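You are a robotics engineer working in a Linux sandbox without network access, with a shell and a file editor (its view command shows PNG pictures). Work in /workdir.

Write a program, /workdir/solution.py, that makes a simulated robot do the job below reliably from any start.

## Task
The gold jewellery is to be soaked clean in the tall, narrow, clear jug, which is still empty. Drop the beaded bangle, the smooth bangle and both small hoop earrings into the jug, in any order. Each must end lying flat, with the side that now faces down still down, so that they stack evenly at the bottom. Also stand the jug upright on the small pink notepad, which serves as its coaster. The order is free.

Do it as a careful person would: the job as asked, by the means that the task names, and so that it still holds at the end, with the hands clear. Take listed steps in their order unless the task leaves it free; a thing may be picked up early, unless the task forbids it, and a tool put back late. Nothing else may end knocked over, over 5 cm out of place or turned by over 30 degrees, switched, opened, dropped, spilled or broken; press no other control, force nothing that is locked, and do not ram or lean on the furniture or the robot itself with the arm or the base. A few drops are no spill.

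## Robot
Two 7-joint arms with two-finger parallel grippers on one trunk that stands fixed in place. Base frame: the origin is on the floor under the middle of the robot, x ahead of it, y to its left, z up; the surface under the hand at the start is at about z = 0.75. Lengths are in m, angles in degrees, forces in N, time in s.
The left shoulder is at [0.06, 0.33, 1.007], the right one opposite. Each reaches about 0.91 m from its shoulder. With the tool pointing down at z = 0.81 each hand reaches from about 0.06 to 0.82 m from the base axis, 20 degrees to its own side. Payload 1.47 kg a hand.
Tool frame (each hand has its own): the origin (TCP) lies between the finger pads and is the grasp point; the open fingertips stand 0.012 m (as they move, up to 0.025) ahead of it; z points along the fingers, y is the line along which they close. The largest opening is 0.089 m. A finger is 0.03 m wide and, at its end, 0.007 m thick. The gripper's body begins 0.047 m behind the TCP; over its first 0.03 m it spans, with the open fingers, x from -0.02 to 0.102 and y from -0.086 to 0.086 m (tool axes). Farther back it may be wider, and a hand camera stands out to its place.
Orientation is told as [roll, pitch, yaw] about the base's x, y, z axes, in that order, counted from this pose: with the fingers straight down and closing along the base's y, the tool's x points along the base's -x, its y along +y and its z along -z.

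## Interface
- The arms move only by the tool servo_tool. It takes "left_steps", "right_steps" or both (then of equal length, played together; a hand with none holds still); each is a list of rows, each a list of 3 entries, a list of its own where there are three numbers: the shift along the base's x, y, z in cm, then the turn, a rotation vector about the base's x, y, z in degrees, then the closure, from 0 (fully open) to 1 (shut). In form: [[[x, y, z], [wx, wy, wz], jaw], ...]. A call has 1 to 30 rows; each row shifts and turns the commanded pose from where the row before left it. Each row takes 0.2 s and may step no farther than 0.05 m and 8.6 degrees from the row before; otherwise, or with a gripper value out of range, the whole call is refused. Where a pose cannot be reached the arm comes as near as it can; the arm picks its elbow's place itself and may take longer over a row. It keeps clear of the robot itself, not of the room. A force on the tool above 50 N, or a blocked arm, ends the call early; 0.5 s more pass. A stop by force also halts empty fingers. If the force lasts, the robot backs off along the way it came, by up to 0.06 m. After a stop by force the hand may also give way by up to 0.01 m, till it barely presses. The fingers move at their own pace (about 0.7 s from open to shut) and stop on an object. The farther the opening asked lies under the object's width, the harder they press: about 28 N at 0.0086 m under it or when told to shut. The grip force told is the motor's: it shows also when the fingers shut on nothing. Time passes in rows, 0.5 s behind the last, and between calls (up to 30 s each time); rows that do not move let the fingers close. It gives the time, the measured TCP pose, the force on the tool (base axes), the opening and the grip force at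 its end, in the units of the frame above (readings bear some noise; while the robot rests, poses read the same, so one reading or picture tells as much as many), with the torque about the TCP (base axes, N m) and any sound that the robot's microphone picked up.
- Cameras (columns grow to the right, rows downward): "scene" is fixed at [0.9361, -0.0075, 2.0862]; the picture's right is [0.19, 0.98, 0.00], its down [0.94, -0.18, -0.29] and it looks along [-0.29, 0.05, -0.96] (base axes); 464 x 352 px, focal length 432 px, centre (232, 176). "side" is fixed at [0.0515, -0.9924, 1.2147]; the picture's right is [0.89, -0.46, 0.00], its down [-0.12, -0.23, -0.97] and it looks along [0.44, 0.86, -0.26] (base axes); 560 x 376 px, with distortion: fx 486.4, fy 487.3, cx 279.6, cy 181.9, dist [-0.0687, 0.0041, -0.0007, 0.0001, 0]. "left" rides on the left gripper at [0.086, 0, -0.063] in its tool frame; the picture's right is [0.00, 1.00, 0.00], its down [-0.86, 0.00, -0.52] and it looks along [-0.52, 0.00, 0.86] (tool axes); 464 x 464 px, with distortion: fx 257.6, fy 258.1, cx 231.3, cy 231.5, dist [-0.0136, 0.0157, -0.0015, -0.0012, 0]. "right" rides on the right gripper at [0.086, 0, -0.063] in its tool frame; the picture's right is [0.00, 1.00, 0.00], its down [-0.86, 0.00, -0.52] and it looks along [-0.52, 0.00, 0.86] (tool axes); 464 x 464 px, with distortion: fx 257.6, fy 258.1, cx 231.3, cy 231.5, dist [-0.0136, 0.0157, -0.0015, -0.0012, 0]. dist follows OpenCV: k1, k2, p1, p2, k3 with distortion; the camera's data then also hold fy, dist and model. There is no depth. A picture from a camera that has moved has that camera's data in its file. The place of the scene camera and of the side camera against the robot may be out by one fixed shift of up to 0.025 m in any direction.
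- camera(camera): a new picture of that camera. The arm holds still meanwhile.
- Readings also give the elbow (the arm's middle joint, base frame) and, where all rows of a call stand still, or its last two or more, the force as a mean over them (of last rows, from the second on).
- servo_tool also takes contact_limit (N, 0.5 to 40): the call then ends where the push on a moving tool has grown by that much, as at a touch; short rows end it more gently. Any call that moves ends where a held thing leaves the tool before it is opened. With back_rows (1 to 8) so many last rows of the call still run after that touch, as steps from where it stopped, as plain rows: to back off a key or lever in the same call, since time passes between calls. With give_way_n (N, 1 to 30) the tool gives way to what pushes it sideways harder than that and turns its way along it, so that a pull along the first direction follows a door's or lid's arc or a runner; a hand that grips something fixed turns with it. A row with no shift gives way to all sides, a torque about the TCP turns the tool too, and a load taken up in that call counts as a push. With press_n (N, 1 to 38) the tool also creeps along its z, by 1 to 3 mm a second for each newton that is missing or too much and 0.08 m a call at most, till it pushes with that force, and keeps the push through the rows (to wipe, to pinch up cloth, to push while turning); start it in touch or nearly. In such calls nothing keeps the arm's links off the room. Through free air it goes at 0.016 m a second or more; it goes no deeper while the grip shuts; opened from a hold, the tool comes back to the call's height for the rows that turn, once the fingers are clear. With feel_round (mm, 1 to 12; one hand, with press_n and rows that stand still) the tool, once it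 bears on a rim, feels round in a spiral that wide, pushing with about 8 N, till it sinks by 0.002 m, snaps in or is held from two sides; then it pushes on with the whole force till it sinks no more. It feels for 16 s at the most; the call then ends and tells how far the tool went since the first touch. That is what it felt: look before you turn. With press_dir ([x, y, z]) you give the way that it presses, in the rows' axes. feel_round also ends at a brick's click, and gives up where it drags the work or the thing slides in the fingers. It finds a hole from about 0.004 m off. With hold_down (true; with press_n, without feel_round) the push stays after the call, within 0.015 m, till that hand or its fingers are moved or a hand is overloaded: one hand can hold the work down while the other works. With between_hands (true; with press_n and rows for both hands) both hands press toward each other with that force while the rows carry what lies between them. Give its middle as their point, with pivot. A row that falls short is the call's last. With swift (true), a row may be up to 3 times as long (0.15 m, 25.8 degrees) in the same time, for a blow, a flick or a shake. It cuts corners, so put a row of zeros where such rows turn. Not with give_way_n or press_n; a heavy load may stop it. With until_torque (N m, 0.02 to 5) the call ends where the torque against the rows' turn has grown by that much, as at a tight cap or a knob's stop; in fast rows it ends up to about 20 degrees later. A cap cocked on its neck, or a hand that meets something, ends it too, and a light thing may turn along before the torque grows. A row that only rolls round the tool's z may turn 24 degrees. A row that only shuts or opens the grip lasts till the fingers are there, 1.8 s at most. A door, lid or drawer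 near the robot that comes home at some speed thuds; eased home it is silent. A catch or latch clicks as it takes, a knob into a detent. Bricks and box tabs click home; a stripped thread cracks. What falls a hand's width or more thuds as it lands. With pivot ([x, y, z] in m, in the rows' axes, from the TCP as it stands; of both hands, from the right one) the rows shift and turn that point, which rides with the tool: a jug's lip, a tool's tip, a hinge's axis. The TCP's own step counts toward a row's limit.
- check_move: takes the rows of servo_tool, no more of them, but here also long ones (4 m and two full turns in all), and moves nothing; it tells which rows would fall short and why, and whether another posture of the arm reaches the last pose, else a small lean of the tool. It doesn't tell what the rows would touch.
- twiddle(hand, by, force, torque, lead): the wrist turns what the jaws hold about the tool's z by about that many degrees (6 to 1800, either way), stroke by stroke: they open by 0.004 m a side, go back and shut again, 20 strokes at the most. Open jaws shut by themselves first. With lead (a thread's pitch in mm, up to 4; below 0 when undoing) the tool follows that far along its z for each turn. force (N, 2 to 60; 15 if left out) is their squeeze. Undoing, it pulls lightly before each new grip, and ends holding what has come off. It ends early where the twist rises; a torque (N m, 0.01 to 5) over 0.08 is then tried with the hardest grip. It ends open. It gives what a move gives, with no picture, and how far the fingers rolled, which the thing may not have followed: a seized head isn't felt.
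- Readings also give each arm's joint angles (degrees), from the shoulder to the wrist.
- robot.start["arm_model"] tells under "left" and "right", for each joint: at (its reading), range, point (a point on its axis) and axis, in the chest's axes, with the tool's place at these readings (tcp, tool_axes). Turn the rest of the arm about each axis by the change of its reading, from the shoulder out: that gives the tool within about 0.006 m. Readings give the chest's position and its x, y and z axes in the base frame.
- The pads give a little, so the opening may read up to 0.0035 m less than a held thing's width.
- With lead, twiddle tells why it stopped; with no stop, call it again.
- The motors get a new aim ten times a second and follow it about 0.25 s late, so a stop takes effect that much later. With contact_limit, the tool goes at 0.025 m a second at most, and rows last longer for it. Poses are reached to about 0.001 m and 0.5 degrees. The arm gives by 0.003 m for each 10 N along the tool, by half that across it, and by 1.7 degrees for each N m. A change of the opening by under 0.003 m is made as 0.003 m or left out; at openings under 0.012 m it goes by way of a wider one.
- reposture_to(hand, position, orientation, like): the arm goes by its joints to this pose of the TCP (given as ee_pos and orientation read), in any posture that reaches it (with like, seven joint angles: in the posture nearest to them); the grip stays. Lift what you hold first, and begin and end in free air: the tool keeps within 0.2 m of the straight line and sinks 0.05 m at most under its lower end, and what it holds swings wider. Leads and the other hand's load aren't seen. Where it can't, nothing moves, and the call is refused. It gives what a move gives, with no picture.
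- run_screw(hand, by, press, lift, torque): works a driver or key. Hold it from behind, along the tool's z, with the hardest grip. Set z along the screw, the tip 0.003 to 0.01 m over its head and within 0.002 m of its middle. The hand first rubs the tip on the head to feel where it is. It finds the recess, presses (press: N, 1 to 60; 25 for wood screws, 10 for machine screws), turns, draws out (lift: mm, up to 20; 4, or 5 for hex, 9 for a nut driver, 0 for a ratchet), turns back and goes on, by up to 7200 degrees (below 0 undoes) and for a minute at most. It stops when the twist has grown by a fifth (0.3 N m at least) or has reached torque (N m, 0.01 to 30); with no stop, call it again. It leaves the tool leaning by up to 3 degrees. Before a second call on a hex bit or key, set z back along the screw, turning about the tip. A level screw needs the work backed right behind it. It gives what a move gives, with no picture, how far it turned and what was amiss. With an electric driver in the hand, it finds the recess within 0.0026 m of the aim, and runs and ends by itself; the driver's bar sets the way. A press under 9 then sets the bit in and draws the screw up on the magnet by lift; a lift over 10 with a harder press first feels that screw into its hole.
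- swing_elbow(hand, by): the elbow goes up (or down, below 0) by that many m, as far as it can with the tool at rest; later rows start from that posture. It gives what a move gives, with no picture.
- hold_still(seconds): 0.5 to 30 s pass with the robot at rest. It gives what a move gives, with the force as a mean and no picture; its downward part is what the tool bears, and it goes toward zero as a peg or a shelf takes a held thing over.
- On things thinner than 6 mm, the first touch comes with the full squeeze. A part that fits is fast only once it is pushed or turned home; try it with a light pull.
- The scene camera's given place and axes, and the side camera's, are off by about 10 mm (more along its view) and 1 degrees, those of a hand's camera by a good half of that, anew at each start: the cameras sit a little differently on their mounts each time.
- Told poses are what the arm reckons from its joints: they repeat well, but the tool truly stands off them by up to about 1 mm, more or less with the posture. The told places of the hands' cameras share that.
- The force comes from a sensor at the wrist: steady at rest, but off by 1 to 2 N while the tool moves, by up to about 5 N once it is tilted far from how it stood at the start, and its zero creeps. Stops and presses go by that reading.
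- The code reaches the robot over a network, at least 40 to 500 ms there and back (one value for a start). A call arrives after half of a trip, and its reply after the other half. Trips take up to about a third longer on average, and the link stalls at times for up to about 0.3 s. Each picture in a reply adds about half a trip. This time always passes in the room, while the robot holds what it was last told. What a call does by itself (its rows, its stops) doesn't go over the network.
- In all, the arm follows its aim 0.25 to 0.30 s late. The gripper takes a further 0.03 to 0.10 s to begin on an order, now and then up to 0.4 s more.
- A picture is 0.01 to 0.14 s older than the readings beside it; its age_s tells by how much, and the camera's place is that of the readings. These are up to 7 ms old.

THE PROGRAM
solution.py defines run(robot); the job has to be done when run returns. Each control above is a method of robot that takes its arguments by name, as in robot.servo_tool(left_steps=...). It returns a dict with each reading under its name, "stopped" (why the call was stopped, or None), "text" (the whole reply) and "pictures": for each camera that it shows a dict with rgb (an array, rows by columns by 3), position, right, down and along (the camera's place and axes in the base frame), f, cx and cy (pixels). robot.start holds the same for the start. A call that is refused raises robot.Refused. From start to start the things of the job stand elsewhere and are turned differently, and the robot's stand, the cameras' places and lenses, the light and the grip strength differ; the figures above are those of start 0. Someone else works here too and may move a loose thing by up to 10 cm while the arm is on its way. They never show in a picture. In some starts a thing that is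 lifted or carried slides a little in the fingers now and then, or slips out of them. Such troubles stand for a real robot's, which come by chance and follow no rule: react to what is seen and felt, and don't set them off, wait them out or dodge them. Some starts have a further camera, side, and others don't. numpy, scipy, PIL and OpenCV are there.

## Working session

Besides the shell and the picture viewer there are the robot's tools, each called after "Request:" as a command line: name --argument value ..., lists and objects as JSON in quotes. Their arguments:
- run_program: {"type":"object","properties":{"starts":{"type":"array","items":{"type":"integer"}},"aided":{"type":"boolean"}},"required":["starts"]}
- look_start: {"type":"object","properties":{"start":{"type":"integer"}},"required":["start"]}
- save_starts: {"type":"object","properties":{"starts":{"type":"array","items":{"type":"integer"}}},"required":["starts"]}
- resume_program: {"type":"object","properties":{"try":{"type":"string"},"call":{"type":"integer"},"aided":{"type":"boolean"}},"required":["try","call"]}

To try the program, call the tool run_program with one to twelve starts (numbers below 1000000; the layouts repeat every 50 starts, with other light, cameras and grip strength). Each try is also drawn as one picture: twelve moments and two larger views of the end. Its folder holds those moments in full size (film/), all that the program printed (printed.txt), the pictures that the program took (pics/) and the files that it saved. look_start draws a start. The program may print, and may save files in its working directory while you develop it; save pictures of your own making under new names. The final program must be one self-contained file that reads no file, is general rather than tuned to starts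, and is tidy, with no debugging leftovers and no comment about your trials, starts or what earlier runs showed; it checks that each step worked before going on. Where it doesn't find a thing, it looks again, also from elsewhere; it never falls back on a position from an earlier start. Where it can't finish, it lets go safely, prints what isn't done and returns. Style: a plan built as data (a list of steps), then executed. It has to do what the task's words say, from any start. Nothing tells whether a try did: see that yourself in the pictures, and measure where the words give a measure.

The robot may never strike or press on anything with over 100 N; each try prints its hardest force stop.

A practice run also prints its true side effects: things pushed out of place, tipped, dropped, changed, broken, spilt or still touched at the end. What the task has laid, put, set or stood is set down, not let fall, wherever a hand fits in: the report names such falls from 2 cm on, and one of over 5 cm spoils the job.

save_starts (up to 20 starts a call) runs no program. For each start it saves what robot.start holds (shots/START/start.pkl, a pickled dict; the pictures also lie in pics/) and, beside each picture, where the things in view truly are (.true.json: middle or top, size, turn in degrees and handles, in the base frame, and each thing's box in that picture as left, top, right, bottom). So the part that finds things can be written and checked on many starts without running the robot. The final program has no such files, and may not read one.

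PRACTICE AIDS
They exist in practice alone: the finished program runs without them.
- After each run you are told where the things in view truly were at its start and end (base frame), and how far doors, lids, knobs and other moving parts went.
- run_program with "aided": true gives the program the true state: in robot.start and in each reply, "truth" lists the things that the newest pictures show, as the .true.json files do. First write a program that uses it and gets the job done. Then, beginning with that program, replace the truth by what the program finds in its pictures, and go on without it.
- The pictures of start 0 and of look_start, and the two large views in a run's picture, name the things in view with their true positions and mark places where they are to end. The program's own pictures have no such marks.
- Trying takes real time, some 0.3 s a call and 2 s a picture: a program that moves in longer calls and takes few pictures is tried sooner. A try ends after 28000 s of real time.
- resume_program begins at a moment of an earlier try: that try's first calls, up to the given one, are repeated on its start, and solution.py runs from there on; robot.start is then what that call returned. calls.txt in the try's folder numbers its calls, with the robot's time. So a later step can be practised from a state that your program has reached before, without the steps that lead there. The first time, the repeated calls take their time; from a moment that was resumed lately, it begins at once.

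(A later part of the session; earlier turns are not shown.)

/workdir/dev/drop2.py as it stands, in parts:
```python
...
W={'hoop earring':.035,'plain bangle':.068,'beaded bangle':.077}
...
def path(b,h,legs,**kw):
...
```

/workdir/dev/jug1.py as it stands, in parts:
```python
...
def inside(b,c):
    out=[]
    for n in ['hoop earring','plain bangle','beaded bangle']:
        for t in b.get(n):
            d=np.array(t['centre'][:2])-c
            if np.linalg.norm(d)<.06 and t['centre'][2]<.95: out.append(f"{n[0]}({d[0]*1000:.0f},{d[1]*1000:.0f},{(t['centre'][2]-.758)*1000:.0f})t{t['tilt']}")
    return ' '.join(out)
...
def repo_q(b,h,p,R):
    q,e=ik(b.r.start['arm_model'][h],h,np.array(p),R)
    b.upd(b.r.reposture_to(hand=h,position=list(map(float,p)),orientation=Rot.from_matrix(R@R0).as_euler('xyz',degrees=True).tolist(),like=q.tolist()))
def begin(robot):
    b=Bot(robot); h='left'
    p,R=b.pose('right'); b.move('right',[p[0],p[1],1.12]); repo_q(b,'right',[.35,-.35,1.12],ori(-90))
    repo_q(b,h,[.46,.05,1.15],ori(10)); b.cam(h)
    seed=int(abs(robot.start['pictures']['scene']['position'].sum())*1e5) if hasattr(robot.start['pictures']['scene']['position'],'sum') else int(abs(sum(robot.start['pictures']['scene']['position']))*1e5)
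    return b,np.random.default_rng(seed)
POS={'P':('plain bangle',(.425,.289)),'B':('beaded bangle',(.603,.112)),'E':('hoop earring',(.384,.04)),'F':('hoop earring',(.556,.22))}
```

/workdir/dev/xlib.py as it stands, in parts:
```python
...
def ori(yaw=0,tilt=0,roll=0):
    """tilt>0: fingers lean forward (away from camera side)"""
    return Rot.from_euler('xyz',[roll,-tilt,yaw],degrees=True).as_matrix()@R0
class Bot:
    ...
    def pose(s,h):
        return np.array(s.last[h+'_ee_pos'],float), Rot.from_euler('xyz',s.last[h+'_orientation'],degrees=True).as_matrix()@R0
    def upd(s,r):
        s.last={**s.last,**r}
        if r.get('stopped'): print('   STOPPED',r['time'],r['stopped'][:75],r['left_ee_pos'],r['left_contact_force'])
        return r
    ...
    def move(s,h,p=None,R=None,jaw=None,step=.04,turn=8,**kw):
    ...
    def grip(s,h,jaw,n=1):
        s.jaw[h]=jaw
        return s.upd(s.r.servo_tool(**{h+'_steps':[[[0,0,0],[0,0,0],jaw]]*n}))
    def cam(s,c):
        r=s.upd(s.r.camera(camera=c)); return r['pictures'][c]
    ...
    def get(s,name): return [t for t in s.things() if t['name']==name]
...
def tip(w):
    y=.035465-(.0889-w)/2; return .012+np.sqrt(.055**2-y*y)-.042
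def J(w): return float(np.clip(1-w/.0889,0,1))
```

Request:
run_program --starts '[327,477,277,527,177]' --aided true

```text
start 327: the program ran to its end; ended at 337 s after 150 calls; force stops 0; side effects: none; picture: runs/024_start327/film.png
truly, at the start (base frame, m): beaded bangle middle [0.603, 0.112, 0.755], turned -163.0 degrees; jug top [0.538, -0.136, 0.758], turned -15.0 degrees; plain bangle middle [0.425, 0.289, 0.753], turned 13.0 degrees; hoop earring middle [0.556, 0.22, 0.752], turned 160.0 degrees; hoop earring middle [0.384, 0.04, 0.752], turned -157.0 degrees; water jug middle [0.561, -0.142, 0.855], turned -15.0 degrees; spiral notepad middle [0.791, 0.005, 0.754], turned 179.0 degrees; trinket dish middle [0.643, 0.365, 0.759], turned 0.0 degrees; notebook cover middle [0.49, -0.473, 0.757], turned to 0.0 degrees (shut 178.0, open 0.0)
truly, at the end (base frame, m): beaded bangle middle [0.598, 0.14, 0.755], turned -165.0 degrees; jug top [0.538, -0.136, 0.758], turned -15.0 degrees; plain bangle middle [0.425, 0.289, 0.753], turned 13.0 degrees; hoop earring middle [0.556, 0.22, 0.752], turned 160.0 degrees; hoop earring middle [0.47, 0.1, 0.752], turned 144.0 degrees; water jug middle [0.561, -0.142, 0.855], turned -15.0 degrees; spiral notepad middle [0.791, 0.005, 0.754], turned 179.0 degrees; scented candle middle [0.768, 0.247, 0.806], turned -40.0 degrees; trinket dish middle [0.643, 0.365, 0.759], turned 0.0 degrees; round tray middle [0.825, 0.288, 0.757], turned 0.0 degrees; scented candle middle [0.812, 0.342, 0.806], turned 0.0 degrees; scented candle middle [0.865, 0.268, 0.8], turned -75.0 degrees; notebook cover middle [0.49, -0.473, 0.757], turned to 0.0 degrees (shut 178.0, open 0.0); ribbon marker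 middle [0.355, -0.546, 0.733]; orchid vase middle [0.947, 0.248, 0.997], turned 0.0 degrees; green pen middle [0.513, -0.564, 0.763], turned -1.0 degrees
truly, parts that move: notebook cover turns from 178 (shut) to 0 (open) degrees: 0 at the start, 0 to 0 on the way, 0 at the end
hF90 [0.2 N4 F28]-1.5t89 [0.2 N3 F28]-5.6t70 [0.2 N3 F28]2.1t0 [0.1 N2 F26]1.8t0
hL90 [0.3 N4 F5]1.9t0 [1.6 N9 F23]LOST [0.2 N3 F5]2.2t0 [-0.1 N3 F3]2.2t0
hF0 [0.2 N3 F28]2.4t0 [0.4 N2 F28]-3.2t90 [0.1 N2 F28]1.7t0 [-0.1 N2 F28]LOST
hL0 [0.3 N3 F2]2.1t0 [-0.0 N4 F2]1.9t0 [0.1 N2 F5]1.5t0 [0.2 N3 F2]1.7t0
bL0 [-0.1 N7 F3]5.5t0 [0.1 N6 F1]5.3t0 [0.3 N6 F1]5.3t0 [-0.0 N8 F0]5.0t0

start 477: the program ran to its end; ended at 299 s after 150 calls; force stops 0; side effects: none; picture: runs/024_start477/film.png
truly, at the start (base frame, m): beaded bangle middle [0.603, 0.112, 0.755], turned -163.0 degrees; jug top [0.538, -0.136, 0.758], turned -15.0 degrees; plain bangle middle [0.425, 0.289, 0.753], turned 13.0 degrees; hoop earring middle [0.556, 0.22, 0.752], turned 160.0 degrees; hoop earring middle [0.384, 0.04, 0.752], turned -157.0 degrees; water jug middle [0.561, -0.142, 0.855], turned -15.0 degrees; spiral notepad middle [0.791, 0.005, 0.754], turned 179.0 degrees; trinket dish middle [0.643, 0.365, 0.759], turned 0.0 degrees
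truly, at the end (base frame, m): beaded bangle middle [0.601, 0.141, 0.755], turned -166.0 degrees; jug top [0.538, -0.136, 0.758], turned -15.0 degrees; plain bangle middle [0.425, 0.289, 0.753], turned 13.0 degrees; hoop earring middle [0.556, 0.22, 0.752], turned 160.0 degrees; hoop earring middle [0.47, 0.099, 0.752], turned -53.0 degrees; water jug middle [0.561, -0.142, 0.855], turned -15.0 degrees; spiral notepad middle [0.791, 0.005, 0.754], turned 179.0 degrees; scented candle middle [0.768, 0.247, 0.806], turned -40.0 degrees; trinket dish middle [0.643, 0.365, 0.759], turned 0.0 degrees; round tray middle [0.825, 0.288, 0.757], turned 0.0 degrees; scented candle middle [0.812, 0.342, 0.806], turned 0.0 degrees; scented candle middle [0.865, 0.268, 0.8], turned -75.0 degrees; notebook cover middle [0.49, -0.473, 0.757], turned to 0.0 degrees (shut 178.0, open 0.0); ribbon marker middle [0.355, -0.546, 0.733]; orchid vase middle [0.947, 0.248, 0.997], turned 0.0 degrees; green pen middle [0.513, -0.564, 0.763], turned -1.0 degrees
truly, parts that move: notebook cover turns from 178 (shut) to 0 (open) degrees: 0 at the start, 0 to 0 on the way, 0 at the end
hF90 [-0.0 N3 F28]LOST [-0.1 N3 F28]LOST [-0.0 N3 F28]2.6t1 [0.1 N4 F27]LOST
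hL90 [0.1 N3 F5]2.9t0 [-0.0 N3 F3]2.2t0 [-0.1 N4 F2]1.9t0 [-0.0 N3 F2]3.0t0
hF0 [-0.1 N3 F28]1.9t1 [-0.0 N4 F28]3.0t1 [-0.2 N4 F28]LOST [0.1 N3 F28]4.2t8
hL0 [-0.2 N3 F2]LOST [-0.1 N3 F2]2.1t0 [0.1 N3 F6]2.7t0 [-0.1 N4 F3]2.6t0
bL0 [-0.1 N7 F1]5.6t0 [-0.2 N8 F0]4.9t0 [-0.1 N8 F3]5.9t0 [-0.3 N8 F3]5.8t0

start 277: the program ran to its end; ended at 306 s after 150 calls; force stops 0; side effects: none; picture: runs/024_start277/film.png
truly, at the start (base frame, m): beaded bangle middle [0.603, 0.112, 0.755], turned -163.0 degrees; jug top [0.538, -0.136, 0.758], turned -15.0 degrees; plain bangle middle [0.425, 0.289, 0.753], turned 13.0 degrees; hoop earring middle [0.556, 0.22, 0.752], turned 160.0 degrees; hoop earring middle [0.384, 0.04, 0.752], turned -157.0 degrees; water jug middle [0.561, -0.142, 0.855], turned -15.0 degrees; spiral notepad middle [0.791, 0.005, 0.754], turned 179.0 degrees; notebook cover middle [0.49, -0.473, 0.757], turned to 0.0 degrees (shut 178.0, open 0.0); trinket dish middle [0.643, 0.365, 0.759], turned 0.0 degrees
truly, at the end (base frame, m): beaded bangle middle [0.599, 0.141, 0.755], turned -167.0 degrees; jug top [0.538, -0.136, 0.758], turned -15.0 degrees; plain bangle middle [0.425, 0.289, 0.753], turned 13.0 degrees; hoop earring middle [0.556, 0.22, 0.752], turned 160.0 degrees; hoop earring middle [0.47, 0.101, 0.752], turned 94.0 degrees; water jug middle [0.561, -0.142, 0.855], turned -15.0 degrees; spiral notepad middle [0.791, 0.005, 0.754], turned 179.0 degrees; scented candle middle [0.768, 0.247, 0.806], turned -40.0 degrees; trinket dish middle [0.643, 0.365, 0.759], turned 0.0 degrees; round tray middle [0.825, 0.288, 0.757], turned 0.0 degrees; scented candle middle [0.812, 0.342, 0.806], turned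 0.0 degrees; scented candle middle [0.865, 0.268, 0.8], turned -75.0 degrees; notebook cover middle [0.49, -0.473, 0.757], turned to 0.0 degrees (shut 178.0, open 0.0); ribbon marker middle [0.355, -0.546, 0.733]; orchid vase middle [0.947, 0.248, 0.997], turned 0.0 degrees; green pen middle [0.513, -0.564, 0.763], turned -1.0 degrees
truly, parts that move: notebook cover turns from 178 (shut) to 0 (open) degrees: 0 at the start, 0 to 0 on the way, 0 at the end
hF90 [0.3 N2 F28]LOST [0.4 N2 F28]LOST [0.3 N2 F28]1.4t1 [0.7 N2 F28]1.8t1
hL90 [0.4 N3 F8]1.9t0 [0.4 N2 F10]2.2t0 [0.4 N3 F8]1.5t0 [0.5 N2 F0]1.8t1
hF0 [0.5 N2 F28]2.3t0 [0.4 N2 F29]-0.1t90 [0.6 N2 F28]1.8t1 [0.4 N2 F28]2.1t0
hL0 [0.5 N2 F2]1.5t0 [0.2 N5 F2]1.7t0 [0.6 N2 F14]LOST [0.5 N3 F1]2.3t0
bL0 [2.2 N8 F0]4.7t0 [0.4 N5 F1]4.7t0 [2.1 N9 F1]5.0t0 [0.4 N9 F1]4.3t0

start 527: the program ran to its end; ended at 322 s after 150 calls; force stops 0; side effects: none; picture: runs/024_start527/film.png
truly, at the start (base frame, m): beaded bangle middle [0.603, 0.112, 0.755], turned -163.0 degrees; jug top [0.538, -0.136, 0.758], turned -15.0 degrees; plain bangle middle [0.425, 0.289, 0.753], turned 13.0 degrees; hoop earring middle [0.556, 0.22, 0.752], turned 160.0 degrees; hoop earring middle [0.384, 0.04, 0.752], turned -157.0 degrees; water jug middle [0.561, -0.142, 0.855], turned -15.0 degrees; spiral notepad middle [0.791, 0.005, 0.754], turned 179.0 degrees; trinket dish middle [0.643, 0.365, 0.759], turned 0.0 degrees; scented candle middle [0.768, 0.247, 0.806], turned -40.0 degrees; scented candle middle [0.812, 0.342, 0.806], turned 0.0 degrees; notebook cover middle [0.49, -0.473, 0.757], turned to 0.0 degrees (shut 178.0, open 0.0)
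truly, at the end (base frame, m): beaded bangle middle [0.6, 0.14, 0.755], turned -164.0 degrees; jug top [0.538, -0.136, 0.758], turned -15.0 degrees; plain bangle middle [0.425, 0.289, 0.753], turned 13.0 degrees; hoop earring middle [0.556, 0.22, 0.752], turned 160.0 degrees; hoop earring middle [0.47, 0.101, 0.752], turned -85.0 degrees; water jug middle [0.561, -0.142, 0.855], turned -15.0 degrees; spiral notepad middle [0.791, 0.005, 0.754], turned 179.0 degrees; scented candle middle [0.768, 0.247, 0.806], turned -40.0 degrees; trinket dish middle [0.643, 0.365, 0.759], turned 0.0 degrees; round tray middle [0.825, 0.288, 0.757], turned 0.0 degrees; scented candle middle [0.812, 0.342, 0.806], turned 0.0 degrees; scented candle middle [0.865, 0.268, 0.8], turned -75.0 degrees; notebook cover middle [0.49, -0.473, 0.757], turned to 0.0 degrees (shut 178.0, open 0.0); ribbon marker middle [0.355, -0.546, 0.733]; orchid vase middle [0.947, 0.248, 0.997], turned 0.0 degrees; green pen middle [0.513, -0.564, 0.763], turned -1.0 degrees
truly, parts that move: notebook cover turns from 178 (shut) to 0 (open) degrees: 0 at the start, 0 to 0 on the way, 0 at the end
hF90 [0.3 N3 F28]2.2t0 [0.1 N3 F28]1.6t0 [0.2 N3 F28]2.5t0 [0.1 N3 F28]LOST
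hL90 [-0.1 N3 F1]2.3t0 [-0.1 N3 F5]2.0t3 [0.1 N3 F4]2.3t0 [0.1 N2 F4]2.2t0
hF0 [0.2 N4 F28]1.9t0 [0.1 N4 F27]LOST [0.2 N3 F28]1.7t0 [0.2 N2 F28]LOST
hL0 [0.2 N3 F3]1.7t0 [0.1 N4 F2]2.5t0 [0.2 N2 F3]1.7t0 [0.2 N2 F5]2.1t0
bL0 [-0.1 N8 F0]4.8t0 [0.2 N8 F1]5.6t0 [0.1 N10 F0]5.3t0 [0.2 N7 F1]5.6t0

start 177: the program ran to its end; ended at 312 s after 150 calls; force stops 0; side effects: none; picture: runs/024_start177/film.png
truly, at the start (base frame, m): beaded bangle middle [0.603, 0.112, 0.755], turned -163.0 degrees; jug top [0.538, -0.136, 0.758], turned -15.0 degrees; plain bangle middle [0.425, 0.289, 0.753], turned 13.0 degrees; hoop earring middle [0.556, 0.22, 0.752], turned 160.0 degrees; hoop earring middle [0.384, 0.04, 0.752], turned -157.0 degrees; water jug middle [0.561, -0.142, 0.855], turned -15.0 degrees; spiral notepad middle [0.791, 0.005, 0.754], turned 179.0 degrees; trinket dish middle [0.643, 0.365, 0.759], turned 0.0 degrees; scented candle middle [0.768, 0.247, 0.806], turned -40.0 degrees
truly, at the end (base frame, m): beaded bangle middle [0.599, 0.14, 0.755], turned -165.0 degrees; jug top [0.538, -0.136, 0.758], turned -15.0 degrees; plain bangle middle [0.425, 0.289, 0.753], turned 13.0 degrees; hoop earring middle [0.556, 0.22, 0.752], turned 160.0 degrees; hoop earring middle [0.471, 0.1, 0.752], turned -124.0 degrees; water jug middle [0.561, -0.142, 0.855], turned -15.0 degrees; spiral notepad middle [0.791, 0.005, 0.754], turned 179.0 degrees; scented candle middle [0.768, 0.247, 0.806], turned -40.0 degrees; trinket dish middle [0.643, 0.365, 0.759], turned 0.0 degrees; round tray middle [0.825, 0.288, 0.757], turned 0.0 degrees; scented candle middle [0.812, 0.342, 0.806], turned 0.0 degrees; scented candle middle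 [0.865, 0.268, 0.8], turned -75.0 degrees; notebook cover middle [0.49, -0.473, 0.757], turned to 0.0 degrees (shut 178.0, open 0.0); ribbon marker middle [0.355, -0.546, 0.733]; orchid vase middle [0.947, 0.248, 0.997], turned 0.0 degrees; green pen middle [0.513, -0.564, 0.763], turned -1.0 degrees
truly, parts that move: notebook cover turns from 178 (shut) to 0 (open) degrees: 0 at the start, 0 to 0 on the way, 0 at the end
hF90 [0.4 N3 F28]LOST [0.6 N2 F27]1.6t0 [0.4 N3 F28]LOST [0.5 N2 F28]LOST
hL90 [0.6 N3 F5]1.6t0 [0.2 N3 F4]1.8t0 [0.4 N2 F4]1.7t0 [0.4 N3 F0]1.9t0
hF0 [0.4 N2 F28]1.9t0 [0.5 N3 F28]LOST [0.5 N3 F27]2.2t1 [0.5 N3 F28]1.8t0
hL0 [0.5 N4 F2]1.7t1 [0.5 N3 F1]1.8t0 [0.2 N2 F1]1.8t0 [0.6 N2 F5]2.5t0
bL0 [0.3 N6 F1]4.9t0 [0.3 N9 F1]4.8t0 [0.1 N9 F1]4.9t0 [0.3 N9 F0]4.6t0
```

```bash
cd /workdir && cat > dev/jug2.py <<'EOF'
def jugaxis(b):
    j=b.get('water jug')[0]; a=np.radians(j['yaw']); return np.array(j['centre'][:2])-.024*np.array([np.cos(a),np.sin(a)])
def soft(b,h):
    b.grip(h,1); wr=b.last['left_grip_width']; ask=wr-.0006; s=''
    for k in range(4):
        b.grip(h,J(wr+.005)); b.grip(h,J(ask)); w=b.last['left_grip_width']; F=b.last['left_finger_force']
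        s+=f"[{(w-wr)*1000:.1f} {(w-ask)*1000:.1f} {F:.1f}]"
        if F>5: ask+=.0003
        elif F<.6 and w-ask<.0003: ask-=.0002
        else: break
    return s
def carry(b,name,pos,c,rel,off=(0,0),H=.962,gapdir=None,wopen=.0889):
    h='left'
    for attempt in range(3):
        repo_q(b,h,[pos[0],pos[1]-.02,1.01],ori(70)); b.cam(h)
        T=[u for u in b.get(name) if np.linalg.norm(np.array(u['centre'][:2])-c)>.06]
        if not T: return 'lost'
        t=min(T,key=lambda u:np.linalg.norm(np.array(u['centre'][:2])-pos)); pos=np.array(t['centre'][:2])
        if pos[0]>.68: return 'far'
        w=W[name]; yaw=(t['yaw']+90+rel-30)%180+30 if name[0]=='h' else 70+rel; R=ori(yaw); wo=min(.0889,w+.009)
        g=np.array([*pos,.75+tip(wo)])
        repo_q(b,h,[*pos,.9],R)
        path(b,h,[(g+[0,0,.04],R,J(wo),.048),(g+[0,0,.004],R,J(wo),.03)])
        b.upd(b.r.servo_tool(left_steps=[[[0,0,-.2],Z,J(wo)]]*4,contact_limit=3))
        s=soft(b,h); jaw=b.jaw[h]
        y2=yaw if gapdir is None else (gapdir-t['yaw']+yaw+30)%360-30
        r=path(b,h,[(g+[0,0,.01],R,jaw,.01),(np.array([*pos,1.0]),R,jaw,.048),(np.array([.45,.05,1.0]),R,jaw,.048)])
        R2=ori(y2); repo_q(b,h,[*c,1.0],R2); b.cam(h)
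        p=b.pose(h)[0]; me=min(b.get(name),key=lambda u:np.linalg.norm(np.array(u['centre'])-p)); d=np.array(me['centre'])-p
        if np.linalg.norm(d)>.04: b.grip(h,0); print('slip',name,s); continue
        tgt=np.array([*(c+off-d[:2]),H+tip(w)])
        path(b,h,[(tgt,R2,jaw,.015),(tgt,R2,jaw,.015)])
        me=min(b.get(name),key=lambda u:np.linalg.norm(np.array(u['centre'])-p)); d=np.array(me['centre'][:2])-c
        b.grip(h,J(wopen)); b.move(h,[*c,1.02],ori(y2))
        return f"{s} @({d[0]*1000:.0f},{d[1]*1000:.0f})t{me['tilt']} -> {inside(b,c)}"
EOF
cat > dev/e16.py <<'EOF'
def run(robot):
    b,rng=begin(robot); c=np.array([.538,-.136])
    order=['EFPB','EFPB','EFBP'][rng.integers(3)]; off=[.019,.024][rng.integers(2)]; print(order,off)
    for k in order:
        name,pos=POS[k]; kw={}; rel=rng.integers(0,45)
        if k in 'EF':
            s=1 if k=='E' else -1; rel=rng.integers(0,180)
            kw=dict(gapdir=0 if k=='E' else 180,off=np.array([s*off,0]))
        print(rel,carry(b,name,np.array(pos),c,rel=rel,**kw))
EOF
cat dev/xlib.py dev/drop2.py dev/jug1.py dev/jug2.py dev/e16.py > solution.py
```

```text
(no output)
```

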